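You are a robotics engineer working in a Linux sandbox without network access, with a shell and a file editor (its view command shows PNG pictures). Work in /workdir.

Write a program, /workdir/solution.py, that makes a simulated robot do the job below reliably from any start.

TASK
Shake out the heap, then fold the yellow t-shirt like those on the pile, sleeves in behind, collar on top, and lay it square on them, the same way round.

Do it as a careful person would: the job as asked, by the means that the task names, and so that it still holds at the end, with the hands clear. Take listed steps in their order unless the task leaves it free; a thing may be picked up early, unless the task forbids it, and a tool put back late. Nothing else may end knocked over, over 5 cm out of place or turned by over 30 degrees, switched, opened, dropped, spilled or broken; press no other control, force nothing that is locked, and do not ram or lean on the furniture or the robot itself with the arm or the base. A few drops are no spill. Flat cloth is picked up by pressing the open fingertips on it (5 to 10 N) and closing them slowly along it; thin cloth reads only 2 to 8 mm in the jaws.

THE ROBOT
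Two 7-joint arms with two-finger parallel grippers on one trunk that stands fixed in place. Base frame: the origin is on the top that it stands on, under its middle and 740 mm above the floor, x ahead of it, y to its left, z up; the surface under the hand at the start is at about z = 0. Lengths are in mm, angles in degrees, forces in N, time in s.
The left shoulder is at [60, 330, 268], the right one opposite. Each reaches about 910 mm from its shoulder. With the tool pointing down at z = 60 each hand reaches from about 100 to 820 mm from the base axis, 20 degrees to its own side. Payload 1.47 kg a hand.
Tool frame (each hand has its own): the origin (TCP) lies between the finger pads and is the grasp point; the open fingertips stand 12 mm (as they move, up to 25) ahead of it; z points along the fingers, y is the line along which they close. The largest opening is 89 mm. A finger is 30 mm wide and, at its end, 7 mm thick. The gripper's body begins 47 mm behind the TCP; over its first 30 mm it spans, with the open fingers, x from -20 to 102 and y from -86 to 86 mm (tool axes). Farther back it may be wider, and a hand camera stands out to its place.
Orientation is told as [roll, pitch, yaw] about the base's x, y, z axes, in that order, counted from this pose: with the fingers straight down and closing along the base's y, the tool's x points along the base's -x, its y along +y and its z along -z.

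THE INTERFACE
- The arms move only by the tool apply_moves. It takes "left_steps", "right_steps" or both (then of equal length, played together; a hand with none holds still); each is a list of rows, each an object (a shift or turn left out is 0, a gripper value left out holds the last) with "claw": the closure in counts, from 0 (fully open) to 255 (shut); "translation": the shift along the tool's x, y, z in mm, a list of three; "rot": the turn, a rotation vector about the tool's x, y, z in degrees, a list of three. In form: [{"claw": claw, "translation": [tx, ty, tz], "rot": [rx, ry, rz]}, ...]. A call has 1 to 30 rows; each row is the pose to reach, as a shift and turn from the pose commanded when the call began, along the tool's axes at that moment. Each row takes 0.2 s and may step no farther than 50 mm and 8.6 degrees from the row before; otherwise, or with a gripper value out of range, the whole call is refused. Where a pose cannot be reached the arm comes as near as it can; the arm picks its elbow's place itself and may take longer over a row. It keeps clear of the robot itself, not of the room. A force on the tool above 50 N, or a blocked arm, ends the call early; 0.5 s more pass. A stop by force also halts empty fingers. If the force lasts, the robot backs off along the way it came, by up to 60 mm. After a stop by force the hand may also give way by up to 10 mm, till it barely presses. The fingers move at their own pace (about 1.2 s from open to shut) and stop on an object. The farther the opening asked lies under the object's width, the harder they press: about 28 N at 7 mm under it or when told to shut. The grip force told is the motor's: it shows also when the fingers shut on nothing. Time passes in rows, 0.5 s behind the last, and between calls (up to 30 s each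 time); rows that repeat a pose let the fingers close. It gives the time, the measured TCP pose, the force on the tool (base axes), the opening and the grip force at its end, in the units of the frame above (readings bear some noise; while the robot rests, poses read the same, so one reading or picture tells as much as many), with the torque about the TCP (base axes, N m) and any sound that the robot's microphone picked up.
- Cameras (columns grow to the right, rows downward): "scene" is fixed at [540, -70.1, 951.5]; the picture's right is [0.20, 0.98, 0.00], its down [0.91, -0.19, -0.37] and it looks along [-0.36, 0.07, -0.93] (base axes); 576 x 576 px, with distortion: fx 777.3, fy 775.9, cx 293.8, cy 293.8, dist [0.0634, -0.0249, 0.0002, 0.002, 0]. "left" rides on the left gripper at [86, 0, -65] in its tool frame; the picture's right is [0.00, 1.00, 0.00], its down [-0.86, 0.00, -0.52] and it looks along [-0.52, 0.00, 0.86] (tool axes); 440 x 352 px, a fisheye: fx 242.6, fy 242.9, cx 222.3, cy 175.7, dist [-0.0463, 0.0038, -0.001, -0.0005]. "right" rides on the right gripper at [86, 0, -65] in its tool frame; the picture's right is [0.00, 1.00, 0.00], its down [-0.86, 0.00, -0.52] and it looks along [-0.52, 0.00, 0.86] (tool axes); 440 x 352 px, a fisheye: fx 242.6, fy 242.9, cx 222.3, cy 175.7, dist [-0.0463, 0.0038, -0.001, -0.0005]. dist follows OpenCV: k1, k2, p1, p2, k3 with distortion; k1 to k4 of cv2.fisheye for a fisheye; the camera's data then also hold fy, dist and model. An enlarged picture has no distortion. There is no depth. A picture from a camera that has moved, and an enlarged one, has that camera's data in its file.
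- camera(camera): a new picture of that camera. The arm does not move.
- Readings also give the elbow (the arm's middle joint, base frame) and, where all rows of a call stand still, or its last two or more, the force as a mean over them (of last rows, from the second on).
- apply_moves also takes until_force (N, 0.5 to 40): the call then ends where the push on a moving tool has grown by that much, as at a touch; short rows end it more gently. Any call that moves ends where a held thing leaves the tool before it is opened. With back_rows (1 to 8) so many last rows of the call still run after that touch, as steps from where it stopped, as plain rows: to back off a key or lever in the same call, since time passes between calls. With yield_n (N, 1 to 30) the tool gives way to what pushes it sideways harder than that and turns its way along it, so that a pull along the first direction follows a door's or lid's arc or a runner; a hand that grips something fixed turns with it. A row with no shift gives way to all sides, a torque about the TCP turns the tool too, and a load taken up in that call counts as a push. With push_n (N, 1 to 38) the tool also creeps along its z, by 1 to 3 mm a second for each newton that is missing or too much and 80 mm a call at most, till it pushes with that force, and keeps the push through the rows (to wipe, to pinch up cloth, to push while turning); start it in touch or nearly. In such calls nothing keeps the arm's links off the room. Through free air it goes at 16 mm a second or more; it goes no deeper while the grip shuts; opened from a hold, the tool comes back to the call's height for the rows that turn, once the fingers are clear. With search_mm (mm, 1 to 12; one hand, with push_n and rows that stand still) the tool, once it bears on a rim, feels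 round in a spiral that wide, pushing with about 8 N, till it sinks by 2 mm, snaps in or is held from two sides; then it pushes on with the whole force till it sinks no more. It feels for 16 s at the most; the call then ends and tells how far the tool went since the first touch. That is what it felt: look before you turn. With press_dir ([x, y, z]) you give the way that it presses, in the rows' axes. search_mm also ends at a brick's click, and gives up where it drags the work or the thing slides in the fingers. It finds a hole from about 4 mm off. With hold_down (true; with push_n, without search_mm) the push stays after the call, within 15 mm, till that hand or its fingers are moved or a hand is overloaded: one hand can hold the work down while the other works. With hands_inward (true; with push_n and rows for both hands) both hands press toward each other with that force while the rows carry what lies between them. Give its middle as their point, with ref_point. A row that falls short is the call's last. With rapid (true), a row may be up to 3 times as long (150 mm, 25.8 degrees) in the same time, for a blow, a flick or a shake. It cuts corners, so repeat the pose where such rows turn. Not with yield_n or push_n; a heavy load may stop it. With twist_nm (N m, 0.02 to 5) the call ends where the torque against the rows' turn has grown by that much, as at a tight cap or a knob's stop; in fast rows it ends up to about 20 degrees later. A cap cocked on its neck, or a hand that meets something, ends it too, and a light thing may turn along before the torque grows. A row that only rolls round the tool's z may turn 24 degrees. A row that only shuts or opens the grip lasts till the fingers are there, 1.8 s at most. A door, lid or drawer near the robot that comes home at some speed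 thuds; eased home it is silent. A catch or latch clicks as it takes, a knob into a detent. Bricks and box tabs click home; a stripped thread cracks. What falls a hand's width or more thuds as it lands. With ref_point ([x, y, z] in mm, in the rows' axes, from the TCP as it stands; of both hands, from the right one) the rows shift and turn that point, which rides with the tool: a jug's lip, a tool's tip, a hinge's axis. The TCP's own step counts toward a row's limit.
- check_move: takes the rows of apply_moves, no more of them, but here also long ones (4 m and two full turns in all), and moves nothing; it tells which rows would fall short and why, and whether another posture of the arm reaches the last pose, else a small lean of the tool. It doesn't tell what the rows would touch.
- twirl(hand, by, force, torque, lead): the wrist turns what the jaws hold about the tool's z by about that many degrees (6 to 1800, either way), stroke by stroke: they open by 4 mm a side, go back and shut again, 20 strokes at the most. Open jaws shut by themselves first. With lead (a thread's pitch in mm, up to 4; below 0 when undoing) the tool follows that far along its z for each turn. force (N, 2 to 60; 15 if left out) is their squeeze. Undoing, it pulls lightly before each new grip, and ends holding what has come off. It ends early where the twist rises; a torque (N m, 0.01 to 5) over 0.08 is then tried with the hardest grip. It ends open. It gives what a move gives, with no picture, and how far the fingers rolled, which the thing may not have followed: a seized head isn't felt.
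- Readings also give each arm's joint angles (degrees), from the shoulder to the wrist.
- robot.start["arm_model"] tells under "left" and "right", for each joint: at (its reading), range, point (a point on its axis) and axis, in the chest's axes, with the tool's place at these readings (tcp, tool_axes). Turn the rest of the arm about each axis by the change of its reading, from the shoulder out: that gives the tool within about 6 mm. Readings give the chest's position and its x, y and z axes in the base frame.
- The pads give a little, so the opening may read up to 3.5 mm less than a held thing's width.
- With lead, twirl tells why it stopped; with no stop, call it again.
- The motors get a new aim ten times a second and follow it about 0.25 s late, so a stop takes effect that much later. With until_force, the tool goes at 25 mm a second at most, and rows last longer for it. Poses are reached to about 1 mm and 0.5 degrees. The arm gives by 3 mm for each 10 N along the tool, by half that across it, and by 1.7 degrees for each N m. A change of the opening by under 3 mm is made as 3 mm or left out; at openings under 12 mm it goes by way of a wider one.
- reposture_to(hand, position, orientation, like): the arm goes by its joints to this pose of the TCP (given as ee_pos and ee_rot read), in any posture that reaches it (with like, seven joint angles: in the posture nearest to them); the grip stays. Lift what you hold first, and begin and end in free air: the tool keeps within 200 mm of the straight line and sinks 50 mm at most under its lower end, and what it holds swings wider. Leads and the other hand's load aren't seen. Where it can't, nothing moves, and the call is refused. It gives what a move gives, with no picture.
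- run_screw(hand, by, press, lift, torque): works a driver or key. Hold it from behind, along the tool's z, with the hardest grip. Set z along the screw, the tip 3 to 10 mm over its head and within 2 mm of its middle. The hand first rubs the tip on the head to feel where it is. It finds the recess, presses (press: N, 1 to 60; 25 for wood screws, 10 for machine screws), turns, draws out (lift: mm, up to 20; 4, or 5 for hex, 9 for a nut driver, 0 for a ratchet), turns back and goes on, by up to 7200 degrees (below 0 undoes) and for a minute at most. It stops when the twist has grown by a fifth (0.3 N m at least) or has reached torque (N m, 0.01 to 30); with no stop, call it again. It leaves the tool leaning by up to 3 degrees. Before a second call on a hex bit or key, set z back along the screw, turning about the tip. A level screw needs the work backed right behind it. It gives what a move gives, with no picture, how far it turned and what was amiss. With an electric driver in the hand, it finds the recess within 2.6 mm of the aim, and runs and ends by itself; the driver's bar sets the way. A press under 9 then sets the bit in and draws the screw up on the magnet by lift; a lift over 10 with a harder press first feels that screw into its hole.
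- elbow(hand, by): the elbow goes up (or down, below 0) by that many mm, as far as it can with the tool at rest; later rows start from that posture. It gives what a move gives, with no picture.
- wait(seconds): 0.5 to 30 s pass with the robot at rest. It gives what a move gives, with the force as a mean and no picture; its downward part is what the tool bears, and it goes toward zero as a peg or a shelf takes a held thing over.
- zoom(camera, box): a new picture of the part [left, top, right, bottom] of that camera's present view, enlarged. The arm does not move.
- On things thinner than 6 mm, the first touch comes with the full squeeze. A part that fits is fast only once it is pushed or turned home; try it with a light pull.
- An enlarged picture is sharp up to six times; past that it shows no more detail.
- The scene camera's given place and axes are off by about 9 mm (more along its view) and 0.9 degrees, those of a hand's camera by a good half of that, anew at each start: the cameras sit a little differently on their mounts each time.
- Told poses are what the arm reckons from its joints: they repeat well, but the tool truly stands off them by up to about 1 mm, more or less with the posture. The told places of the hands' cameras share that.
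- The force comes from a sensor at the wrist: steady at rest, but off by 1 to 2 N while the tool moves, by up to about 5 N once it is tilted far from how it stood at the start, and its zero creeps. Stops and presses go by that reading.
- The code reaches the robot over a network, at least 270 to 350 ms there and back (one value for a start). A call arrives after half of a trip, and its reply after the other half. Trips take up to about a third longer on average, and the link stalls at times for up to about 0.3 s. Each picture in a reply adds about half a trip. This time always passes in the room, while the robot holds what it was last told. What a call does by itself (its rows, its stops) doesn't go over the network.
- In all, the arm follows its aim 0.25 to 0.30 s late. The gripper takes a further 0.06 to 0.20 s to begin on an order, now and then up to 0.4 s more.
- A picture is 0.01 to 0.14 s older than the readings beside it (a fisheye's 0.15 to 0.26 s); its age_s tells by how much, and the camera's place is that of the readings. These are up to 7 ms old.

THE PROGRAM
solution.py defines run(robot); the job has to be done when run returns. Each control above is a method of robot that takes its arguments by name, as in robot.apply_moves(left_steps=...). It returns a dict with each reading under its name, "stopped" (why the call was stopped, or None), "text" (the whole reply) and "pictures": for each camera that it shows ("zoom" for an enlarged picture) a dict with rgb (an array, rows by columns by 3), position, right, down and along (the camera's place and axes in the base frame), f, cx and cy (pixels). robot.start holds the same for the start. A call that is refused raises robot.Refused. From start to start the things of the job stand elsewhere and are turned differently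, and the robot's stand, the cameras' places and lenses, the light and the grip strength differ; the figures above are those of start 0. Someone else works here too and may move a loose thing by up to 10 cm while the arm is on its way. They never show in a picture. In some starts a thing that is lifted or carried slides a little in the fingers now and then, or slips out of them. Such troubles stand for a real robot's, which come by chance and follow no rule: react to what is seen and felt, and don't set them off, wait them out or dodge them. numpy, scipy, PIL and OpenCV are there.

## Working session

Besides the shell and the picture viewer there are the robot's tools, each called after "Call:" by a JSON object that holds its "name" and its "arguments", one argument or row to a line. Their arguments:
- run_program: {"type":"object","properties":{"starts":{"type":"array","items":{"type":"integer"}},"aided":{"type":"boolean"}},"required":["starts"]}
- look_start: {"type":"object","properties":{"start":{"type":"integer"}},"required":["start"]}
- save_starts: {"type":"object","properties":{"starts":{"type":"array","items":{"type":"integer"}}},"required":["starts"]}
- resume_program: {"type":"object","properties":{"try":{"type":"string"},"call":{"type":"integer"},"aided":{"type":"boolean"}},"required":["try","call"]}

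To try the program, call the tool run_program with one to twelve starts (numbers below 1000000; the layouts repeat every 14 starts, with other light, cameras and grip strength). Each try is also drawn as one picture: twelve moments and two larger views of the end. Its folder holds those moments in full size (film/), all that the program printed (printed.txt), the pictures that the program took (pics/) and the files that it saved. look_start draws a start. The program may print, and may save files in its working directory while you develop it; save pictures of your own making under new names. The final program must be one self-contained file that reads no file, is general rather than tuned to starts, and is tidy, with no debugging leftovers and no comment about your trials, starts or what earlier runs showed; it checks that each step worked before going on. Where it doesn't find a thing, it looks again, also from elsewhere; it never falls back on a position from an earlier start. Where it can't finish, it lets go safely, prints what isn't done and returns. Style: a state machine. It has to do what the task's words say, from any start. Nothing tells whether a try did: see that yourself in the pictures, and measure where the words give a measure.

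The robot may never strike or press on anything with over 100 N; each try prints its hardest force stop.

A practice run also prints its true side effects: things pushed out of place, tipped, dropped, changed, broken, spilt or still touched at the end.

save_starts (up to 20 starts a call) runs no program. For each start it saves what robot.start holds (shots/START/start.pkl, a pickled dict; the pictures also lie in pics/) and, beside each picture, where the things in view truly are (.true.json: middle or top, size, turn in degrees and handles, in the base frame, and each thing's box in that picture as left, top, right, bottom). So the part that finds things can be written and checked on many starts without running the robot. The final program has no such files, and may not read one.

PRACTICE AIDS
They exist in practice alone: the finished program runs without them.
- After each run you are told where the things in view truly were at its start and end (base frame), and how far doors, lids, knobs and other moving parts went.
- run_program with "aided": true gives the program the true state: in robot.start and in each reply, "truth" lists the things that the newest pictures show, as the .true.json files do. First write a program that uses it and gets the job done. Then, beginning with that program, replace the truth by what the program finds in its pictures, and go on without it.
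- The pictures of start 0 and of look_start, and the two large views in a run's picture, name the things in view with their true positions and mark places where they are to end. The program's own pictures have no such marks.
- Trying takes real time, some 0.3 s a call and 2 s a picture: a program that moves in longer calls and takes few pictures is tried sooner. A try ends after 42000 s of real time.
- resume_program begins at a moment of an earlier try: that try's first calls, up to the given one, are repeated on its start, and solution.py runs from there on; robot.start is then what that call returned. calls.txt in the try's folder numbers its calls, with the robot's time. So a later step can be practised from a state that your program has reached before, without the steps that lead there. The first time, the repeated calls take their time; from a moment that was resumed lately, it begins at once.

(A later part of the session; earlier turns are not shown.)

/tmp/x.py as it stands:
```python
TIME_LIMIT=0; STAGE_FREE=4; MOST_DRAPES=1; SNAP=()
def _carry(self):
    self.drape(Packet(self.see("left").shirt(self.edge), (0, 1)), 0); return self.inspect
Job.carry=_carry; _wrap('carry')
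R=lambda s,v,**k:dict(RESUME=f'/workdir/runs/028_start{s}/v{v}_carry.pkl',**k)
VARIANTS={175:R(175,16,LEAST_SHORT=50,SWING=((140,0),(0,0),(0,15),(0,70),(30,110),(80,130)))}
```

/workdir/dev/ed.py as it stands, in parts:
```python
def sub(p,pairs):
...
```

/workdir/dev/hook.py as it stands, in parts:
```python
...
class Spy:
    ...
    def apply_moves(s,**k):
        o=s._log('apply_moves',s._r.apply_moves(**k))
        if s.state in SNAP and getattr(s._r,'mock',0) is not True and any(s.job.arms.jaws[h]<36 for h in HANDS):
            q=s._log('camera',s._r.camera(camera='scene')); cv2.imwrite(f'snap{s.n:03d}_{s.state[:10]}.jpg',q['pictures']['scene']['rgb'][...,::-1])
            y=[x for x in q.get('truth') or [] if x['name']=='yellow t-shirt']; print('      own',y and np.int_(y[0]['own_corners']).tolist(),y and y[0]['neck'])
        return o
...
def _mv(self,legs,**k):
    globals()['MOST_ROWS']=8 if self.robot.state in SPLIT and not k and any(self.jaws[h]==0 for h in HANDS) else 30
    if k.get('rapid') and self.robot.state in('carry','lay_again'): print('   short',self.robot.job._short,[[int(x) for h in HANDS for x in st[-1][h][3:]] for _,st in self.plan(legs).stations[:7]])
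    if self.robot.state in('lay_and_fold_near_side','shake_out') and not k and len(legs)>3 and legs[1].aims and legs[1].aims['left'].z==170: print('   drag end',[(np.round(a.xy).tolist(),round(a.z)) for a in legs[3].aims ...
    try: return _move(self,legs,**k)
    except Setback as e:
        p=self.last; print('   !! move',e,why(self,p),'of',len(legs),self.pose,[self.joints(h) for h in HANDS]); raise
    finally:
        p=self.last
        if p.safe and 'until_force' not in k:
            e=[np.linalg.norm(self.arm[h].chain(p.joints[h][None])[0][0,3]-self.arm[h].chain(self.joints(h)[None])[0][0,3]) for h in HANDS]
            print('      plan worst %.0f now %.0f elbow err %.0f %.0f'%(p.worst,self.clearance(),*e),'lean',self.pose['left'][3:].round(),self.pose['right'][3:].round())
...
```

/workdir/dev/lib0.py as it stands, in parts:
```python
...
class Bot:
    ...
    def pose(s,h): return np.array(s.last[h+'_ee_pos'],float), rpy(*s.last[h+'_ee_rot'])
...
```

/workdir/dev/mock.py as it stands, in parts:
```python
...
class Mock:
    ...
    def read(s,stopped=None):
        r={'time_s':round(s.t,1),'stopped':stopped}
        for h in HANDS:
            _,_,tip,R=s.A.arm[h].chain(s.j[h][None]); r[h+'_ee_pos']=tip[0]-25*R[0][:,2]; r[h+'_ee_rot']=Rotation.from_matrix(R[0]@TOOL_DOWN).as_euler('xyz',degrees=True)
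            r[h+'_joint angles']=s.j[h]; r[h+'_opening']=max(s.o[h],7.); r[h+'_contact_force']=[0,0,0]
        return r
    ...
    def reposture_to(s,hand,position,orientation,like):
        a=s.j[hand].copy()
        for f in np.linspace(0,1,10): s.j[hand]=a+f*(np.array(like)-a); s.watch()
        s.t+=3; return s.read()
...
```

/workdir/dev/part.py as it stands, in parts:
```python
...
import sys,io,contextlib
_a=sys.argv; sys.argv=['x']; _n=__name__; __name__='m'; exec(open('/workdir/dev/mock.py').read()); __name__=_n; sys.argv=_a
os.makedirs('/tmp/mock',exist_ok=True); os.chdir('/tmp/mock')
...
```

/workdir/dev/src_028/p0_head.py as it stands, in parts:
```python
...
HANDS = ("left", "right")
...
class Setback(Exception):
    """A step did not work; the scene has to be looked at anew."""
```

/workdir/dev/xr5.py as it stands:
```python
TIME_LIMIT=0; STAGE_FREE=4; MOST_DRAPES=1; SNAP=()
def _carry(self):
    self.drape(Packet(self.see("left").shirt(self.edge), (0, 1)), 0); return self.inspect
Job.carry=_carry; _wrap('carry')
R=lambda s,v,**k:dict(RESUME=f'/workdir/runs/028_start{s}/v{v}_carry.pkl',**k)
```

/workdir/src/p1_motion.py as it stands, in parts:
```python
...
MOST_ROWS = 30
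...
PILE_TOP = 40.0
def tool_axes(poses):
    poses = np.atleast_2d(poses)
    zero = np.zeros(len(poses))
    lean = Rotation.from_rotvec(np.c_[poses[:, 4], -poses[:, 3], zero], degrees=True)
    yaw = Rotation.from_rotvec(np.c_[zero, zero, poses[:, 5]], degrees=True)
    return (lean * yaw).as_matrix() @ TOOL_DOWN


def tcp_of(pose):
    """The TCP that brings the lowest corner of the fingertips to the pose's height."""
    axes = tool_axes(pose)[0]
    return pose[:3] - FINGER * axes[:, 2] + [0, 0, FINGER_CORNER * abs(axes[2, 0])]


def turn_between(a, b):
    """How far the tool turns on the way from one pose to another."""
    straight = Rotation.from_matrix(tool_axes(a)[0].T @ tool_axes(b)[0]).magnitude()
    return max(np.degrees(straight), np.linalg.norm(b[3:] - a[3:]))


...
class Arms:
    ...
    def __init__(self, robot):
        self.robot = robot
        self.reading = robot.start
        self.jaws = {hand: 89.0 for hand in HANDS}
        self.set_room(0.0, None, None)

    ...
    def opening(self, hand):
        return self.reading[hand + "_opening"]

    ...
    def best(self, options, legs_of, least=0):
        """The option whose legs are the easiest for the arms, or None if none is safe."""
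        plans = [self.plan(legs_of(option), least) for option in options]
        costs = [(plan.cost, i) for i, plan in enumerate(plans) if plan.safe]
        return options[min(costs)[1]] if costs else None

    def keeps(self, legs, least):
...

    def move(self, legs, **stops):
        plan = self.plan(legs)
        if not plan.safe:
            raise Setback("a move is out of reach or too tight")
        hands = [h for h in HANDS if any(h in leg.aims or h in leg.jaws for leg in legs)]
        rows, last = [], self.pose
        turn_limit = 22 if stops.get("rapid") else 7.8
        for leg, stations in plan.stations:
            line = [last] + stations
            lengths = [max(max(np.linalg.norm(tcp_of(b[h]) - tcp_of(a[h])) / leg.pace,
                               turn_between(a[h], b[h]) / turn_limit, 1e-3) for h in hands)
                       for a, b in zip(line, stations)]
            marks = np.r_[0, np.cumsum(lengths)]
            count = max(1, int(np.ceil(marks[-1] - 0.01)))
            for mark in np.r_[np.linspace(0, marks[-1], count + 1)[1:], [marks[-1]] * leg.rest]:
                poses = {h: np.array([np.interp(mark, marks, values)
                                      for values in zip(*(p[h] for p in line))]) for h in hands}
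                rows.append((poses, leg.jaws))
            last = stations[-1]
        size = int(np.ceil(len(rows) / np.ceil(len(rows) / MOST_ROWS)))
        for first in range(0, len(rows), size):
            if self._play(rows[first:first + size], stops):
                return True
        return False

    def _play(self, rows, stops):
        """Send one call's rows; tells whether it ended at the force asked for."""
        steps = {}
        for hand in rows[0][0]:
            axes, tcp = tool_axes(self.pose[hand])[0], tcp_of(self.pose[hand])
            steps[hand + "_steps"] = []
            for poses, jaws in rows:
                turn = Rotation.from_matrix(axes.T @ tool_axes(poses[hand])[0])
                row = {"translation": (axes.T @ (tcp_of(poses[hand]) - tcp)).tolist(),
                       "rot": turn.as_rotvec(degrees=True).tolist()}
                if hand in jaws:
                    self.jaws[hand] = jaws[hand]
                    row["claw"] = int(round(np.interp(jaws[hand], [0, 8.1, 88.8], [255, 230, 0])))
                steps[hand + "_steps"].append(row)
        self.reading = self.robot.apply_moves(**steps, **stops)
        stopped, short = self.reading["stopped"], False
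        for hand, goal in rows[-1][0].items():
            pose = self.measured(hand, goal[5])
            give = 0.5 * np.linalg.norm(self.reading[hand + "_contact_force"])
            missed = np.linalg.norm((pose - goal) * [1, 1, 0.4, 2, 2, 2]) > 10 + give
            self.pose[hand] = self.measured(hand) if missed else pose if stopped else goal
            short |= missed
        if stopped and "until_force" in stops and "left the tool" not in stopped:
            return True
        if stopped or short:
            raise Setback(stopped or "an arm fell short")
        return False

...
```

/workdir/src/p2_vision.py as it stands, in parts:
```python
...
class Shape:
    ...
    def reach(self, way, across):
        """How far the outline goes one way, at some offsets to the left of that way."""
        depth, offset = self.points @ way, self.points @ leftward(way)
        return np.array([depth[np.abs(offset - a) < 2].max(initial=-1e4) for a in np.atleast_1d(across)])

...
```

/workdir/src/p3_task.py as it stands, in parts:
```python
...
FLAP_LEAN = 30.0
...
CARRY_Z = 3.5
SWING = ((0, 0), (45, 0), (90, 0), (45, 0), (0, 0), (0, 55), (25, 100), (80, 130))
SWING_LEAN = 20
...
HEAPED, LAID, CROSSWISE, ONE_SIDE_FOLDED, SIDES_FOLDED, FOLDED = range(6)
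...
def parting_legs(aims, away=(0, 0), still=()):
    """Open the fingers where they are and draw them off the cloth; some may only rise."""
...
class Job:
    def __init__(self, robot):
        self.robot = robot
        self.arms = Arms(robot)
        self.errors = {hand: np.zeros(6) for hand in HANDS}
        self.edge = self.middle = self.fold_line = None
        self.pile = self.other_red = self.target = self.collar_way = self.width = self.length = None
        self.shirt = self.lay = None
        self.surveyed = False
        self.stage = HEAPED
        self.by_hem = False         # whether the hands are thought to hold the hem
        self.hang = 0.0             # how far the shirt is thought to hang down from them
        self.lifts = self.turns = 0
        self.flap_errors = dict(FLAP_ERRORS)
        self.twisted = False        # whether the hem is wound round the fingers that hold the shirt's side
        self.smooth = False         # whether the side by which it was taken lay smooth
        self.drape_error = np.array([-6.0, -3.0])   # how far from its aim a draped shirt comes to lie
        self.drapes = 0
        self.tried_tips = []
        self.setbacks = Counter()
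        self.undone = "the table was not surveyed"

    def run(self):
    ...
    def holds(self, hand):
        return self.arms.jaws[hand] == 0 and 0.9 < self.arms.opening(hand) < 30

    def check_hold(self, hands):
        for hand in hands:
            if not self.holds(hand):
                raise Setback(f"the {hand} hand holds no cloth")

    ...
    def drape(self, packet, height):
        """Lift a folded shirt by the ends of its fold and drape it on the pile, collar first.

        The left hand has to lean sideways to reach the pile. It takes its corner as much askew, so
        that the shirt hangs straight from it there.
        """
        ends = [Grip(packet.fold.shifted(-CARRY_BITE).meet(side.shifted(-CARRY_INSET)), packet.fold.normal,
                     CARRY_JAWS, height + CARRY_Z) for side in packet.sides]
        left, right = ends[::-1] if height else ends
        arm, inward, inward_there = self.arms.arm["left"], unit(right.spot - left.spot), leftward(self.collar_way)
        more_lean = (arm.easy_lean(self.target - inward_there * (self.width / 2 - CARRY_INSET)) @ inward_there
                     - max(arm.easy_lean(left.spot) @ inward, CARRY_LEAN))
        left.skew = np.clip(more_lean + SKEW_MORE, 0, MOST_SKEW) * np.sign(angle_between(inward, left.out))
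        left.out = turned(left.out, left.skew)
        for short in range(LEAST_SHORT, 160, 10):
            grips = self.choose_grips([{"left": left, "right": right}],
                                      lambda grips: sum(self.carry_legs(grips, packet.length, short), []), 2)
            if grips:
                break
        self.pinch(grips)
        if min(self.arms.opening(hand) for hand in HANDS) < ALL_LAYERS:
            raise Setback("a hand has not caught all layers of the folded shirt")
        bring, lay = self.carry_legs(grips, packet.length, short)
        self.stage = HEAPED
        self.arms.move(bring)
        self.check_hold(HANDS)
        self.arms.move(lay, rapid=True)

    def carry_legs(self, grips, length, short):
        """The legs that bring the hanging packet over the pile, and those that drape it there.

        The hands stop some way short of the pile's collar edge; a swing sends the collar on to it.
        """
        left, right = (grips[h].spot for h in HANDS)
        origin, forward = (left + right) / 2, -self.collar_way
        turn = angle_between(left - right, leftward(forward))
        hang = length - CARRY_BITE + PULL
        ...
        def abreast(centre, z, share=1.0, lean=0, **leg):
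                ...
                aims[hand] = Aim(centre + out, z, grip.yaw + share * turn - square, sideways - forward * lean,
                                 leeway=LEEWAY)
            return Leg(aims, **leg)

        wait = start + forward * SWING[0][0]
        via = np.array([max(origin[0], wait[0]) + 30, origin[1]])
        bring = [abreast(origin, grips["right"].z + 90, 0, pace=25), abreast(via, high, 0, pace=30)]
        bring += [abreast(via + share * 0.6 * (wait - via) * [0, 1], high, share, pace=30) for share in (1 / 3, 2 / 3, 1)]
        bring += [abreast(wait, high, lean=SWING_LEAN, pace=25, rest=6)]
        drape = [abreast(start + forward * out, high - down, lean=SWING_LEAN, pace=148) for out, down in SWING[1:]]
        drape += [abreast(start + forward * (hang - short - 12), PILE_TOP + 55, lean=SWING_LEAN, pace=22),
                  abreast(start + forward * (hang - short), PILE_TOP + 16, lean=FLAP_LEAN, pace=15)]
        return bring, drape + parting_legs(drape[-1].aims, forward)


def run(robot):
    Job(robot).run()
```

```bash
cd /workdir && cat dev/mock.py && cat dev/res2.py && cat dev/sum.py && ls runs | tail -40 && nproc
```

```text
"kinematic mock with scripted cloth outlines, to catch bugs and check reach"
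import pickle,sys,os,time
src=open(os.environ.get('SRC','/workdir/solution.py')).read(); exec(src)
LAY={0:(45,403,(143,-528),185,(265,-276)),1:(0,503,(256,-484),177,(369,-226)),3:(0,503,(281,-333),179,(359,-59)),4:(0,503,(285,-330),186,(360,-55)),6:(0,503,(264,-434),176,(313,-166)),7:(0,453,(172,-569),188,(311,-318)),8:(0,453,(198,-584),179,(269,-308)),10:(0,503,(296,-334),179,(344,-24)),11:(0,453,(216,-575),184,(303,-295)),12:(0,503,(320,-339),172,(386,-54))}
HALF=np.array([(0,177),(290,177),(295,215),(360,260),(438,138),(462,78),(478,58),(458,25),(458,0)],float); SHIRT=np.vstack([HALF,HALF[::-1]*[1,-1]])
HEAP=np.array([(118,-62),(80,30),(10,95),(-22,104),(-60,50),(-80,20),(-119,0),(-100,-30),(-50,-70),(30,-95),(70,-80)],float)
class Mock:
    mock=True
    class Refused(Exception): pass
    def __init__(s,S,flip=False):
        s.start=pickle.load(open(f'/workdir/shots/{S}/start.pkl','rb')); s.L=LAY[S]; s.A=Arms(s); s.j={h:s.A.joints(h) for h in HANDS}; s.t=0; s.o={h:88. for h in HANDS}; s.done=[]; s.flip=flip
        s.B=Arms(s); w=heading(s.L[3]); s.B.set_room(s.L[0],s.L[1],Shape(np.round(to_pixels([np.array(s.L[2])+a*w+b*leftward(w) for a,b in((114,101),(114,-101),(-114,-101),(-114,101))])).astype(np.int32)[:,None])); s.low=(99,'');s.lean={}
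    def read(s,stopped=None):
        r={'time_s':round(s.t,1),'stopped':stopped}
        for h in HANDS:
            _,_,tip,R=s.A.arm[h].chain(s.j[h][None]); r[h+'_ee_pos']=tip[0]-25*R[0][:,2]; r[h+'_ee_rot']=Rotation.from_matrix(R[0]@TOOL_DOWN).as_euler('xyz',degrees=True)
            r[h+'_joint angles']=s.j[h]; r[h+'_opening']=max(s.o[h],7.); r[h+'_contact_force']=[0,0,0]
        return r
    def watch(s):
        b={h:s.B.arm[h].balls(s.j[h][None]) for h in HANDS}; st=s.spy.state
        g=[gaps(b['left'],BALL_RADII,b['right'],BALL_RADII)[0,0]]+[s.B.room_gap(b[h])[0] for h in HANDS]
        ln=[np.degrees(np.arccos(-s.A.arm[h].chain(s.j[h][None])[3][0][2,2].clip(-1,1))) for h in HANDS]
        if min(g)<2: print('   LOW',st,np.round(g),why(s.B,Plan({h:np.r_[s.B.arm[h].chain(s.j[h][None])[2][0],0,0,0] for h in HANDS},s.j)))
        e=s.lean.setdefault(st,[99,99,99,0,0]); s.lean[st]=[min(a,int(x)) for a,x in zip(e,g)]+[max(a,int(x)) for a,x in zip(e[3:],ln)]
    def apply_moves(s,rapid=False,until_force=None,**k):
        base={h:s.A.arm[h].chain(s.j[h][None])[2:] for h in HANDS}; n=len(next(iter(k.values()))); assert n<=30; prev={h:(np.zeros(3),np.zeros(3)) for h in HANDS}
        for i in range(n):
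            for key,rows in k.items():
                h=key[:-6]; row=rows[i]; R0=base[h][1][0]; t=np.array(row['translation']); rv=np.array(row['rot'])
                da=np.degrees((Rotation.from_rotvec(prev[h][1],degrees=True).inv()*Rotation.from_rotvec(rv,degrees=True)).magnitude())
                if np.linalg.norm(t-prev[h][0])>50*(3 if rapid else 1) or da>8.6*(3 if rapid else 1): raise s.Refused(f'row too long {np.linalg.norm(t-prev[h][0])} {da}')
                prev[h]=(t,rv); R=R0@Rotation.from_rotvec(rv,degrees=True).as_matrix(); tip=base[h][0][0]-25*R0[:,2]+R0@t+25*R[:,2]
                for it in range(4):
                    P,ax,p,Rc=s.A.arm[h].chain(s.j[h][None]); e=np.r_[(tip-p[0])/300,Rotation.from_matrix(R@Rc[0].T).as_rotvec()]
                    J=np.c_[np.cross(ax[0],p[0]-P[0])/300,ax[0]].T; s.j[h]=s.j[h]+np.degrees(np.linalg.pinv(J,1e-3)@e)*(.5 if it==0 else 1)
                    lim=np.array(s.start['arm_model'][h]['range']); s.j[h]=np.clip(s.j[h],lim[:,0],lim[:,1])
                if 'claw' in row: s.o[h]=88.8*(1-row['claw']/255)
            s.t+=.2; s.watch()
            if until_force and abs(np.diff([(s.B.arm[h].chain(s.j[h][None])[2])[0,1] for h in HANDS]))>{'spread':450,'take_edge':328}.get(s.prev,380): s.t+=.85; return s.read('touch')
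        s.t+=.85; return s.read()
    def reposture_to(s,hand,position,orientation,like):
        a=s.j[hand].copy()
        for f in np.linspace(0,1,10): s.j[hand]=a+f*(np.array(like)-a); s.watch()
        s.t+=3; return s.read()
    def zoom(s,camera,box):
        ang,E,pc,pw,hc=s.L; j=s.spy.job; st=s.spy.state; im=np.zeros((1400,1700,3),np.uint8); im[:]=(35,60,35)
        def poly(P,c): cv2.fillPoly(im,[np.round(np.c_[800-np.array(P)[:,1],900-np.array(P)[:,0]]).astype(np.int32)],c)
        rect=lambda a,b,c,d:[(a,c),(b,c),(b,d),(a,d)]
        poly(rect(E-700,E,-900,800),(90,125,150)); poly(rect(E-480,E-30,pc[1]+415,pc[1]+990),(65,100,70))
        for k in range(9): poly(rect(E-455+50*k,E-453+50*k,pc[1]+440,pc[1]+965),(110,140,110)); poly(rect(E-455,E-55,pc[1]+440+50*k,pc[1]+442+50*k),(110,140,110))
        C=j.middle or 0; x0=(j.fold_line or 0)+float(os.environ.get('DX',-10)); Y=(170,125,35); last=[x for x in s.done if x not in('assess','survey','let_go')]
        if st!='assess' and st not in s.done[-1:]: pass
        prev=s.prev if st=='assess' else None
        if st=='spread': sg=1 if j.arms.jaws['left']==0 else -1; poly([(E-170,C+240*sg),(E-110,C-100*sg),(E-190,C-220*sg),(E-240,C-100*sg)],Y)
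        elif st=='take_sleeve': poly(np.clip(SHIRT,[200,-999],999)+[E-462-49,C+np.clip(40-C,0,40)],Y)
        elif prev=='shake_out': poly((np.array([(0,177),(0,-177),(-260,-177),(-300,-230),(-330,-170),(-330,170),(-300,230),(-260,177)])@Rotation.from_euler('z',12,degrees=True).as_matrix()[:2,:2])+[E-85,C],Y)
        elif prev=='lay_and_fold_near_side':
            poly(np.clip(SHIRT[:,::-1],[-105,-999],999)+[x0+105,C-200],Y)
            if s.flip: poly(rect(x0+80,x0+125,C+80,C+125),(150,50,40)); s.flip=False
        elif prev=='fold_far_side': poly(np.clip(SHIRT[:,::-1],[-100,-999],[100,999])*np.c_[1+SHIRT[:,0]/5500,SHIRT[:,0]*0+1]+[x0+108,C-200],Y)
        elif prev=='fold_in_half': poly(rect(x0,x0+210,C+30,C+275),Y)
        elif st in('assess','survey'): poly(HEAP+hc,Y)
        _,_,tip,R=s.B.arm[camera].chain(s.j[camera][None]); R=R[0]; pos=tip[0]+R@[86,0,-90]; ax=np.array([R@[0,1,0],R@[-.856,0,-.517],R@[-.517,0,.856]])
        K=np.array([[197.5,0,225],[0,197.5,291],[0,0,1]]); Hm=lambda z:K@ax@np.c_[[0,-1,0],[-1,0,0],np.array([900,800,z])-pos]
        out=cv2.warpPerspective(im,Hm(0),(440,440)); im[:]=0; w=heading(pw); poly([np.array(pc)+a*w+b*leftward(w) for a,b in rect(-114,114,-101,101)],(130,50,40)); poly([np.array(pc)+a*w+b*leftward(w) for a,b in rect(60,64,-40,40)],(80,30,25))
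        top=cv2.warpPerspective(im,Hm(40),(440,440)); out=np.where(top[...,:1]>60,top,out); F=s.B.frame; s.t+=.5
        return {**s.read(),'pictures':{'zoom':dict(rgb=out,position=F.T@pos,right=F.T@ax[0],down=F.T@ax[1],along=F.T@ax[2],f=197.5,cx=225,cy=291)}}
    prev=None
if __name__=='__main__':
    os.makedirs('/tmp/mock',exist_ok=True); os.chdir('/tmp/mock')
    for kv in sys.argv[2:]: k,v=kv.split('='); globals()[k]=eval(v)
    for S in sys.argv[1].split(','):
        m=Mock(int(S.rstrip('f')),S.endswith('f')); t=time.time(); out=sys.stdout; sys.stdout=open(f'/tmp/mock/log{S}.txt','w')
        Spy.__setattr__=lambda s,k,v:(setattr(m,'prev',s.__dict__.get('state')) if k=='state' else None,object.__setattr__(s,k,v))[0]
        MOST_STEPS=int(os.environ.get('N',20)); run(m); sys.stdout.close(); sys.stdout=out; L=open(f'/tmp/mock/log{S}.txt').read().split('\n')
        print(S,f'cpu {time.time()-t:.0f} sim {m.t:.0f}',' '.join(l[3:12] for l in L if (l.startswith('==') or 'short' in l) and 'assess' not in l),'|',L[-2][:150]); print('    ',{k[:8]:v for k,v in m.lean.items()})
"python3 dev/res2.py RUNDIRS : inspect views, side views and hidden corners"
exec(open('/workdir/dev/res.py').read().split("k=min")[0])
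for r in sys.argv[1:]:
    for f in sorted(glob.glob(f'{r}/v*inspect.pkl')):
        d=pickle.load(open(f,'rb')); T=d['truth'].get('yellow t-shirt'); P=d['truth'].get('folded red t-shirt') or d['truth'].get('folded grey t-shirt')
        if not P: continue
        c=np.array(P['centre'][:2]); w=heading(P['yaw']); A=np.array([w,leftward(w)]); o=np.array(T['own_corners']); o[:,:2]=(o[:,:2]-c)@A.T; print(f[5:], o.round().astype(int).tolist())
    for f in glob.glob(f'{r}/snap999*'): ims.append(cv2.resize(cv2.imread(f)[60:380,60:365,::-1],(400,420))); n.append(r[-12:])
k=min(len(ims),4); mont([cv2.resize(i,(400,420),interpolation=cv2.INTER_CUBIC) for i in ims],n,k,400)
import glob,re,sys
for d in sorted(glob.glob('/workdir/runs/%s_*'%sys.argv[1])):
    L=open(d+'/log.txt').read().split('\n'); seq=[]
    for l in L:
        if l.startswith('==') and 'assess' not in l: seq.append(l[3:10])
        m=re.search(r'pic v(\d+)_',l)
        if m and m.group(1)!='01': seq.append(m.group(1))
        if l.startswith('   span'): seq.append('s'+l[8:])
        if l.startswith('   short'): seq.append('short'+l[9:])
        m=re.match(r'[a-z_]+: (.*)',l)
        if m: seq.append('<'+m.group(1)[:48]+'>')
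        if 'Error' in l: seq.append(l)
    print(d.split('start')[-1],' '.join(seq[1:]))
020_start147
020_start148
020_start150
020_start151
020_start152
020_start153
021_start143
022_start143
023_start143
024_start154
024_start155
024_start156
024_start157
024_start158
024_start159
024_start161
024_start162
024_start164
024_start165
024_start166
024_start168
025_start162
026_start162
027_start162
028_start169
028_start171
028_start172
028_start174
028_start175
028_start176
028_start177
028_start179
028_start180
028_start182
028_start189
028_start196
029_start175
030_start174
031_start175
032_start175
2
```

```bash
cd /workdir && grep -h "left\b.*short\|would fall" -r runs/03[12]*/log.txt | cut -c1-700 | head; echo; cat runs/032_start175/log.txt | cut -c1-330; echo; cat runs/029_start175/log.txt | cut -c1-300 | head -40
```

```text
start 175 {'RESUME': '/workdir/runs/028_start175/v16_carry.pkl', 'LEAST_SHORT': 50, 'SWING': ((140, 0), (0, 0), (0, 15), (0, 70), (30, 110), (80, 130))}
== carry
   #1 pic v01_carry ([[267, 246, 7], [179, 240, 12], [189, 142, 5], [293, 123, 22]], [216.0, 234.0, 2.0], 0.27, 41.0)
   grips {'l': ([147.0, 42.0], 152, -29), 'r': ([302.0, 47.0], 182, 0)} 
   #2 t=357.4 [40] apply l [147, 38, 34] F[-2, -2, 14] o6.8 r [306, 52, 34] F[0, -2, 9] o7.5  
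      plan worst 11 now 19 elbow err 4 5 lean [ -0.   0. 152.] [ -4.  -0. 182.]
   #3 t=363.9 [118] apply l [202, -119, 322] F[-1, 1, 1] o6.5 r [306, -264, 323] F[0, -1, 0] o6.8  
   #4 t=370.0 [179] apply l [217, -469, 322] F[-1, 2, 1] o6.5 r [244, -644, 320] F[0, -1, 0] o6.8  
      plan worst 17 now 25 elbow err 6 1 lean [-12. -45.  97.] [-22.  11.  97.]
   short 50 [[-35, -46, 97, -21, 11, 97], [-35, -46, 97, -21, 11, 97], [-35, -38, 97, -21, 11, 97], [-34, -37, 97, -21, 11, 97], [-31, -45, 97, -21, 11, 97], [-18, -44, 79, -21, 11, 97], [-20, -46, 67, -15, -5, 97]]
   #5 t=373.8 [218] apply l [86, -488, 310] F[0, 2, 0] o6.5 r [105, -663, 305] F[0, -1, 0] o6.8  SHORT time_s: 373.8
left_ee_pos: [85.7, -487.9, 310.3]
left_ee_rot: [49.0, 37.4, 115.1]
left_contact_force: [0.2, 2.2, -0.2]
left_moment: [-0.13, -0.04, 0.18]
left_opening: 6.5
left_grip_force: 12.3
left_joint angles: [49.3, 77.7, 89.7, 54.2, -51.3, 44.2, 10.9]
left_elbow: [207.0, 78.8, 330.1]
left hand o
   !! move an arm fell short left miss 30 (0,0) leg 10 L[277, -480, 151, -5, -43, 68] R[296, -633, 151, -8, 0, 97] of 10 {'left': array([  66.3, -505.8,  290.6,  -35.9,  -46.3,   96.8]), 'right': array([  87.1, -659.2,  279.6,  -21.5,   11.5,   97.1])} [array([ 49.3,  77.7,  89.7,  54.2, -51.3,  44.2,  10.9]), array([-36.6, -16.
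      plan worst 0 now 11 elbow err 109 48 lean [-36. -46.  97.] [-21.  12.  97.]
carry: an arm fell short
== let_go
== assess
   #6 t=379.3 [247] apply l [238, -16, 467] F[0, 0, 1] o88.7 r [428, -391, 356] F[0, 0, 0] o88.7  
      plan worst 9 now 115 elbow err 10 1 lean [ 15.   8. 180.] [  0.   0. 180.]
   #7 t=382.6 [249] repos l [238, -16, 467] F[-1, 0, 1] o88.7 r [429, -390, 356] F[0, 0, 0] o88.7  
   #8 pic v02_assess ([[99, -634, 45], [81, -448, 2], [54, -499, 21], [105, -630, 68]], [25.0, -518.0, 2.0], 0.18, 138.0)
   shape 0 9751 [  60.9 -486.4] [161.7  87.1] fill 0.69 print 0 [0.17, 0.29, 0.34, 0.4]
Not done: dev time limit.

start 175 {'RESUME': '/workdir/runs/028_start175/v16_carry.pkl'}
== carry
   #1 pic v01_carry ([[267, 246, 7], [179, 240, 12], [189, 142, 5], [293, 123, 22]], [216.0, 234.0, 2.0], 0.27, 41.0)
   ?? best between -2 (20,3) leg 16 L[39, -509, 295, -33, -45, 97] R[58, -663, 295, -2, -18, 97]
   ?? best between 2 (20,3) leg 15 L[77, -505, 295, -31, -44, 97] R[96, -658, 295, -18, -10, 277]
   ?? best between -9 (20,3) leg 17 L[54, -507, 260, -33, -44, 97] R[73, -661, 260, -2, -18, 97]
   ?? best between -13 (20,3) leg 16 L[54, -507, 295, -33, -44, 97] R[73, -661, 295, -18, -2, 277]
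   grips {'l': ([147.0, 42.0], 152, -29), 'r': ([302.0, 47.0], 182, 0)} 
   #2 t=366.1 [56] apply l [147, 38, 34] F[-2, -2, 14] o6.8 r [306, 53, 34] F[0, -2, 8] o7.5  
      own [[258, 246, 7], [170, 233, 12], [186, 138, 5], [291, 125, 22]] [207.0, 230.0, 2.0]
      plan worst 11 now 18 elbow err 4 5 lean [ -0.   0. 152.] [ -4.  -0. 182.]
   #4 t=372.3 [135] apply l [202, -122, 320] F[-1, 1, 1] o6.5 r [307, -265, 322] F[0, -1, 0] o6.8  
      own [[299, -216, 90], [251, -141, 100], [224, -188, 176], [304, -243, 202]] [238.0, -192.0, 85.0]
   #6 t=378.4 [202] apply l [186, -472, 322] F[0, 1, 0] o6.5 r [210, -648, 320] F[0, -1, 0] o6.8  
      own [[220, -601, 87], [221, -507, 101], [168, -536, 172], [217, -627, 198]] [173.0, -551.0, 84.0]
      plan worst 22 now 22 elbow err 16 2 lean [  6. -43.  97.] [-2. 14. 97.]
   short 50 [[-4, -43, 97, 6, 13, 97], [-31, -43, 97, 6, 5, 97], [-31, -43, 97, 6, -18, 97], [-21, -35, 97, -1, -18, 97], [-18, -34, 90, -1, -2, 97], [-13, -36, 73, -8, 4, 97], [-20, -46, 67, -15, -13, 97]]
   #8 t=385.6 [277] apply l [283, -460, 179] F[-1, 2, 1] o40.5 r [308, -629, 176] F[0, 0, 0] o40.5  
      plan worst 4 now 57 elbow err 18 0 lean [ -5. -43.  68.] [-8.  0. 97.]
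== inspect
   #9 t=391.8 [281] apply l [421, 349, 354] F[0, 0, 1] o40.5 r [210, -571, 365] F[0, 0, 0] o88.7  
      plan worst 30 now 42 elbow err 5 2 lean [  0.   0. 180.] [  8.   0. 115.]
   #10 pic v02_inspect ([[120, -679, 48], [107, -521, 43], [133, -547, 78], [179, -667, 50]], [63.0, -585.0, 43.0], 0.28, 88.0)
   insp size 240 233 rough 14 fill 0.86 print 1802 edges fold 3 collar -8 sides 6 17 ang 0.0 red 3 None
   #11 t=395.4 [283] apply l [421, 349, 354] F[-1, 0, 0] o40.5 r [433, -888, 352] F[0, 3, 0] o88.7  
      plan worst 14 now 13 elbow err 0 3 lean [  0.   0. 180.] [  7. -27. 180.]
   #12 t=400.4 [286] apply l [196, -287, 137] F[-1, 2, 1] o40.5 r [433, -888, 352] F[0, 2, 0] o88.7  
      plan worst 20 now 13 elbow err 7 0 lean [-15. -38. 270.] [  7. -27. 180.]
Not done: the shirt on the pile is not neat.
```

```bash
cd /workdir && grep -rh "check_move" --include=*.py dev | head; grep -rh "would fall short\|every row is in reach" runs --include=printed.txt --include=log.txt | cut -c1-500 | head -8; ls runs/029_start175 runs/030_start174
```

```text
    o=robot.check_move(left_steps=b.rows('left',[(np.array([200,-470,50.]),aim([0.2,-1,-0.3],[0,0,1]))]))
        o=robot.check_move(**{hand+'_steps':steps(A,hand,np.linspace(a,b,21))}); print({k:v for k,v in o.items() if k not in('truth','pictures')})
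            r=robot.check_move(**{hand+'_steps':steps(A,hand,poses)})
{'stopped': None, 'text': 'left hand would fall short: row 17, 18, 19, 20, 21 (row 17: the arm would meet the other arm; short by 7.0 mm and 0.0 degrees; no clear posture reaches the last pose from here)', 'left hand would fall short': 'row 17, 18, 19, 20, 21 (row 17: the arm would meet the other arm; short by 7.0 mm and 0.0 degrees; no clear posture reaches the last pose from here)'}
{'stopped': None, 'text': "left hand would fall short: row 14, 15, 16, 17, 18, 19, 20, 21 (row 14: the arm would meet the robot's body; short by 5.0 mm and 0.0 degrees; no clear posture reaches the last pose from here; it does with the tool turned by [21.0, 21.0, 0.0] degrees about the base axes)", 'left hand would fall short': "row 14, 15, 16, 17, 18, 19, 20, 21 (row 14: the arm would meet the robot's body; short by 5.0 mm and 0.0 degrees; no clear posture reaches the last pose from here; it do
{'stopped': None, 'text': 'every row is in reach', 'every row is in reach': ''}
{'stopped': None, 'text': 'left hand would fall short: row 19, 20, 21 (row 19: the arm is stretched; short by 20.0 mm and 2.0 degrees; no clear posture reaches the last pose from here)', 'left hand would fall short': 'row 19, 20, 21 (row 19: the arm is stretched; short by 20.0 mm and 2.0 degrees; no clear posture reaches the last pose from here)'}
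{'stopped': None, 'text': 'every row is in reach', 'every row is in reach': ''}
{'stopped': None, 'text': "left hand would fall short: row 1 (row 1: the arm would meet the robot's body; short by 136.0 mm and 3.0 degrees; no clear posture reaches the last pose from here; it does with the tool turned by [-11.0, 1.0, -10.0] degrees about the base axes)", 'left hand would fall short': "row 1 (row 1: the arm would meet the robot's body; short by 136.0 mm and 3.0 degrees; no clear posture reaches the last pose from here; it does with the tool turned by [-11.0, 1.0, -10.0] degrees
runs/029_start175:
calls.txt
film
film.png
log.txt
pics
printed.txt
snap003_carry.jpg
snap005_carry.jpg
snap007_carry.jpg
snap999_side.jpg
solution.py
v01_carry.pkl
v02_inspect.pkl

runs/030_start174:
calls.txt
film
film.png
log.txt
pics
printed.txt
snap003_carry.jpg
snap005_carry.jpg
snap007_carry.jpg
snap999_side.jpg
solution.py
v01_carry.pkl
v02_inspect.pkl
v03_inspect.pkl
```

```bash
cd /workdir && cat > /tmp/e.py <<'EOF'
exec(open('/workdir/dev/ed.py').read())
sub('p1_motion.py',[
("        self.jaws = {hand: 89.0 for hand in HANDS}\n",""),
(("    def move(self, legs, **stops):","        stopped, short = self.reading"),'''    def _rows(self, legs, rapid):
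        """The poses and openings of each row along some legs."""
        plan = self.plan(legs)
        if not plan.safe:
            raise Setback("a move is out of reach or too tight")
        hands = [h for h in HANDS if any(h in leg.aims or h in leg.jaws for leg in legs)]
        rows, last = [], self.pose
        turn_limit = 22 if rapid else 7.8
        for leg, stations in plan.stations:
            line = [last] + stations
            lengths = [max(max(np.linalg.norm(tcp_of(b[h]) - tcp_of(a[h])) / leg.pace,
                               turn_between(a[h], b[h]) / turn_limit, 1e-3) for h in hands)
                       for a, b in zip(line, stations)]
            marks = np.r_[0, np.cumsum(lengths)]
            count = max(1, int(np.ceil(marks[-1] - 0.01)))
            for mark in np.r_[np.linspace(0, marks[-1], count + 1)[1:], [marks[-1]] * leg.rest]:
                poses = {h: np.array([np.interp(mark, marks, values)
                                      for values in zip(*(p[h] for p in line))]) for h in hands}
                rows.append((poses, leg.jaws))
            last = stations[-1]
        return rows

    def _steps(self, rows):
        """The same as the robot takes them: from the present poses and in the tools' axes."""
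        steps = {}
        for hand in rows[0][0]:
            axes, tcp = tool_axes(self.pose[hand])[0], tcp_of(self.pose[hand])
            steps[hand + "_steps"] = []
            for poses, jaws in rows:
                turn = Rotation.from_matrix(axes.T @ tool_axes(poses[hand])[0])
                row = {"translation": (axes.T @ (tcp_of(poses[hand]) - tcp)).tolist(),
                       "rot": turn.as_rotvec(degrees=True).tolist()}
                if hand in jaws:
                    row["claw"] = int(round(np.interp(jaws[hand], [0, 8.1, 88.8], [255, 230, 0])))
                steps[hand + "_steps"].append(row)
        return steps

    def reaches(self, legs):
        """Whether the robot itself finds that some rapid legs are within reach."""
        return (self.plan(legs).safe
                and "fall short" not in self.robot.check_move(**self._steps(self._rows(legs, True)))["text"])

    def move(self, legs, **stops):
        """Play some legs; tells whether they ended at the force asked for."""
        rows = self._rows(legs, stops.get("rapid"))
        size = int(np.ceil(len(rows) / np.ceil(len(rows) / MOST_ROWS)))
        return any(self._play(rows[first:first + size], stops) for first in range(0, len(rows), size))

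    def _play(self, rows, stops):
        self.reading = self.robot.apply_moves(**self._steps(rows), **stops)
'''),
])
sub('p3_task.py',[
("        return self.arms.jaws[hand] == 0 and 0.9 < self.arms.opening(hand) < 30","        return 0.9 < self.arms.opening(hand) < 22"),
("SWING = ((0, 0), (45, 0), (90, 0), (45, 0), (0, 0), (0, 55), (25, 100), (80, 130))","SWING = ((140, 0), (0, 0), (12, 15), (30, 70), (45, 110))"),
(("        bring, lay = self.carry_legs(grips, packet.length, short)\n        self.stage","    def carry_legs"),'''        self.stage = HEAPED
        self.arms.move(self.carry_legs(grips, packet.length, short)[0])
        for short in range(short, 160, 10):
            _, swing, lay = self.carry_legs(grips, packet.length, short)
            if self.arms.reaches(swing):
                break
        self.check_hold(HANDS)
        self.arms.move(swing, rapid=True)
        self.arms.move(lay)

'''),
(("        bring += [abreast(wait, high, lean=SWING_LEAN","\n\ndef run(robot)"),'''        bring += [abreast(wait, high, lean=SWING_LEAN, pace=25)]
        swing = [abreast(start + forward * out, high - down, lean=SWING_LEAN, pace=148) for out, down in SWING]
        swing[0].rest = 4
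        lay = [abreast(start + forward * (hang - short - 12), PILE_TOP + 55, lean=SWING_LEAN, pace=22),
               abreast(start + forward * (hang - short), PILE_TOP + 16, lean=FLAP_LEAN, pace=15)]
        return bring, swing, lay + parting_legs(lay[-1].aims, forward)
'''),
])
sub('/workdir/dev/hook.py',[
("any(s.job.arms.jaws[h]<36 for h in HANDS)","any(o[h+'_opening']<36 for h in HANDS)"),
("any(self.jaws[h]==0 for h in HANDS)","any(self.opening(h)<22 for h in HANDS)"),
("        return o\n    def __getattr__","        if name=='check_move': print(f'   #{s.n} check',o['text'][:200])\n        return o\n    def __getattr__"),
])
sub('/workdir/dev/mock.py',[
("j.arms.jaws['left']==0","s.o['left']<20"),
("    def reposture_to(","    def check_move(s,**k): return {'text':'every row is in reach','stopped':None}\n    def reposture_to("),
])
EOF
python3 /tmp/e.py && (cat dev/xr5.py; echo "SNAP=('carry',)
VARIANTS={175:R(175,16,LEAST_SHORT=40),174:R(174,12)}") > /tmp/x.py; ./build.sh dev; DX=-22 H=3 N=19 dev/m2.sh 7 4; ./build.sh dev /tmp/x.py
```

```text
7 cpu 57 sim 254 survey spread shake_out take_edge shake_out take_slee lay_and_f turn_over lay_and_f fold_far_ fold_in_h carry short 50  inspect let_go | Not done: the folded shirt is not on the pile.
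     {survey: [99, 99, 26, 14, 14], assess: [22, 47, 18, 18, 32], spread: [9, 31, 22, 27, 14], shake_ou: [99, 39, 13, 22, 41], take_edg: [99, 45, 45, 13, 0], take_sle: [16, 40, 68, 35, 5], lay_and_: [59, 36, 20, 30, 42], turn_ove: [99, 45, 45, 12, 0], fold_far: [87, 39, 23, 22, 22], fold_in_: [7, 25, 19, 31, 25], carry: [3, 18, 11, 61, 24], inspect: [44, 68, 73, 38, 7]}
4 cpu 48 sim 221 survey spread shake_out take_edge shake_out take_slee lay_and_f turn_over lay_and_f fold_far_ fold_in_h carry short 20  inspect let_go | Not done: the folded shirt is not on the pile.
     {survey: [99, 99, 28, 14, 14], assess: [13, 20, 22, 34, 23], spread: [99, 44, 31, 14, 6], shake_ou: [99, 19, 15, 40, 15], take_edg: [99, 45, 45, 13, 0], take_sle: [13, 38, 19, 14, 0], lay_and_: [99, 21, 40, 36, 29], turn_ove: [99, 45, 45, 12, 0], fold_far: [99, 36, 30, 15, 24], fold_in_: [13, 23, 38, 22, 29], carry: [11, 17, 11, 42, 44], inspect: [35, 99, 28, 17, 10]}
L7
   ?? best between -1 (1,18) leg 14 L[306, 232, 50, -8, -30, 180] R[160, 232, 50, -8, 2, 360]
   ?? best between 16 (20,2) leg 0 L[160, -219, 111, -16, 0, 180] R[306, -219, 111, -36, 0, 180]
   ?? best between 2 (20,3) leg 16 L[49, -511, 282, -36, -48, 98] R[69, -654, 282, -22, 3, 98]
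L4
   ?? best between 12 (18,22) leg 14 L[191, 287, 50, -20, -45, 180] R[334, 287, 50, -20, 4, 180]
   ?? best left own 3 (18,1) leg 14 L[191, 287, 50, -28, -5, 0] R[334, 287, 50, -20, 4, 180]
```

Call:
{"name": "resume_program", "arguments": {
  "try": "028_start175",
  "call": 107,
  "aided": true
}}

```text
start 175: the program ran to its end; ended at 389 s after 14 calls; force stops 0; side effects: none; picture: runs/033_start175/film.png
truly, at the start (base frame, mm): yellow t-shirt middle [311.0, -318.0, 30.0], its own corners (two of the hem, then the upper outer ends) [[392.0, -326.0, 2.0], [318.0, -288.0, 4.0], [309.0, -232.0, 1.0], [381.0, -397.0, 1.0]], the middle of its top edge [210.0, -311.0, 9.0], 18% lying open; folded red t-shirt middle [172.0, -569.0, 31.0], turned 98.0 degrees; black thumb nut middle [382.0, -727.0, 7.0], turned 0.0 degrees; folded grey t-shirt middle [172.0, -578.0, 10.0], turned 95.0 degrees; black thumb nut middle [322.0, -727.0, 7.0], turned 0.0 degrees
truly, at the end (base frame, mm): yellow t-shirt middle [186.0, -569.0, 58.0], its own corners (two of the hem, then the upper outer ends) [[90.0, -646.0, 45.0], [88.0, -533.0, 43.0], [118.0, -535.0, 71.0], [177.0, -639.0, 50.0]], the middle of its top edge [53.0, -582.0, 42.0], 28% lying open; folded red t-shirt middle [172.0, -569.0, 31.0], turned 98.0 degrees; white sample pot middle [387.0, 445.0, 20.0], turned 90.0 degrees; folded grey t-shirt middle [172.0, -578.0, 10.0], turned 95.0 degrees; red sample pot middle [302.0, 445.0, 20.0], turned 90.0 degrees; green sample pot middle [302.0, 535.0, 20.0], turned 90.0 degrees; black thumb nut middle [322.0, -727.0, 7.0], turned 0.0 degrees; black thumb nut middle [382.0, -727.0, 7.0], turned 0.0 degrees; orange sample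 pot middle [382.0, 625.0, 20.0], turned 90.0 degrees
```

```bash
cd /workdir; cat runs/033_start175/log.txt | cut -c1-260; python3 dev/res2.py runs/029_start175 runs/033_start175; cat dev/res.py
```

```text
start 175 {'RESUME': '/workdir/runs/028_start175/v16_carry.pkl', 'LEAST_SHORT': 40}
== carry
   #1 pic v01_carry ([[267, 246, 7], [179, 240, 12], [189, 142, 5], [293, 123, 22]], [216.0, 234.0, 2.0], 0.27, 41.0)
   grips {'l': ([147.0, 42.0], 152, -29), 'r': ([302.0, 47.0], 182, 0)} 
   #2 t=357.5 [53] apply l [147, 39, 34] F[-2, -2, 13] o6.8 r [306, 52, 35] F[1, -2, 9] o8.2  
      own [[259, 245, 7], [170, 232, 12], [186, 138, 5], [291, 124, 22]] [208.0, 230.0, 2.0]
      plan worst 11 now 20 elbow err 5 5 lean [ -0.   0. 152.] [ -4.  -0. 182.]
   #4 t=363.1 [144] apply l [189, -73, 322] F[-1, 1, 0] o6.5 r [318, -188, 324] F[0, -1, 0] o6.8  
      own [[313, -144, 96], [242, -80, 102], [228, -129, 178], [314, -164, 202]] [244.0, -125.0, 86.0]
   #6 t=368.3 [223] apply l [207, -470, 322] F[-1, 2, 1] o6.5 r [234, -646, 320] F[0, -1, 0] o6.8  
      own [[229, -611, 89], [232, -508, 101], [190, -537, 177], [227, -628, 196]] [204.0, -545.0, 87.0]
      plan worst 17 now 22 elbow err 6 2 lean [-13. -45.  97.] [-22.  11.  97.]
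   #8 check left hand would fall short: row 7 (row 7: the arm would meet the other arm; short by 11.0 mm and 2.0 degrees; another posture of the arm reaches the last pose)
   #9 check every row is in reach
   short 50 [[-12, -45, 97, -21, 11, 97], [-35, -46, 97, -21, 11, 97], [-35, -46, 97, -21, 11, 97], [-26, -37, 97, -21, 11, 97], [-33, -37, 97, -21, 11, 97]]
   #10 t=375.6 [311] apply l [128, -485, 210] F[0, 2, 0] o6.1 r [150, -656, 210] F[0, -2, 1] o6.8  
      own [[79, -643, 45], [88, -537, 43], [102, -538, 62], [153, -644, 81]] [41.0, -572.0, 23.0]
      plan worst 10 now 20 elbow err 106 0 lean [-33. -38.  97.] [-22.  11.  97.]
   #12 t=381.8 [384] apply l [281, -460, 178] F[-1, 2, 1] o40.1 r [309, -629, 175] F[0, 0, 0] o40.1  
      plan worst 11 now 65 elbow err 3 1 lean [  3. -43.  68.] [-8.  0. 97.]
== inspect
   #13 t=388.0 [389] apply l [421, 348, 354] F[-1, 0, 1] o40.1 r [211, -571, 364] F[0, 0, 0] o88.7  
      plan worst 30 now 36 elbow err 6 3 lean [  0.   0. 180.] [  8.   0. 115.]
   #14 pic v02_inspect ([[90, -646, 45], [88, -533, 43], [118, -535, 71], [177, -639, 50]], [53.0, -582.0, 42.0], 0.28, 90.0)
   insp size 245 219 rough 5 fill 0.90 print 1829 edges fold -0 collar -5 sides -1 -5 ang -0.8 red 3 None
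The shirt lies folded on the pile.
029_start175 size 240 233 rough 14 fill 0.86 print 1802 edges fold 3 collar -8 sides 6 17 ang 0.0 red 3 true box [5. 7.] [-14. -15.] top 88 hemsep 159 neck [ -1. 110.]
033_start175 size 245 219 rough 5 fill 0.90 print 1829 edges fold -0 collar -5 sides -1 -5 ang -0.8 red 3 true box [7. 8.] [-11.  -2.] top 90 hemsep 113 neck [  4. 120.]
029_start175/v02_inspect.pkl [[-102, 67, 48], [57, 58, 43], [27, 36, 78], [-98, 7, 50]]
033_start175/v02_inspect.pkl [[-65, 92, 45], [47, 78, 43], [41, 49, 71], [-70, 5, 50]]
"python3 dev/res.py RUNDIRS : last lines and close views of the inspect pictures"
import sys,glob,cv2,pickle,numpy as np,subprocess; sys.path.insert(0,'/workdir/dev'); from mont import mont
exec(open('/workdir/solution.py').read())
ims=[];n=[]
for r in sys.argv[1:]:
  for f in sorted(glob.glob(f'{r}/v*inspect.pkl')):
    d=pickle.load(open(f,'rb')); T=d['truth'].get('yellow t-shirt'); m=d['mem']; v=View(d['pic'],d['frame'],52); s=v.shirt(d["edge"]); pile=Shape(m['pile'][:,None]); P=d['truth'].get('folded red t-shirt'); im=v.rgb.copy(); ip=lambda x:tuple(np.round(to_pixels(x)).astype(int).tolist())
    if s is None: continue
    extra=''
    if T and P:
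        c=np.array(P['centre'][:2]); w=heading(P['yaw']); A=np.array([w,leftward(w)]); C=(np.array(T['corners'])[:,:2]-c)@A.T; o=(np.array(T['own_corners'])[:,:2]-c)@A.T
        extra='true box %s %s top %.0f hemsep %.0f neck %s'%(C.min(0).round()+[107,122],C.max(0).round()-[107,122],T['top_z'],np.linalg.norm(o[0]-o[1]),((np.array(T['neck'][:2])-c)@A.T).round())
    print(r[-12:],insp(s,v,pile,m['collar_way'],m['length'],m['width']),extra)
    x,y=ip(pile.centre); ims.append(im[y-105:y+105,x-100:x+100]); n.append(r[-12:])
k=min(len(ims),5); mont([cv2.resize(i,None,fx=2,fy=2,interpolation=cv2.INTER_CUBIC) for i in ims],n,k,min(400,1600//k))
```

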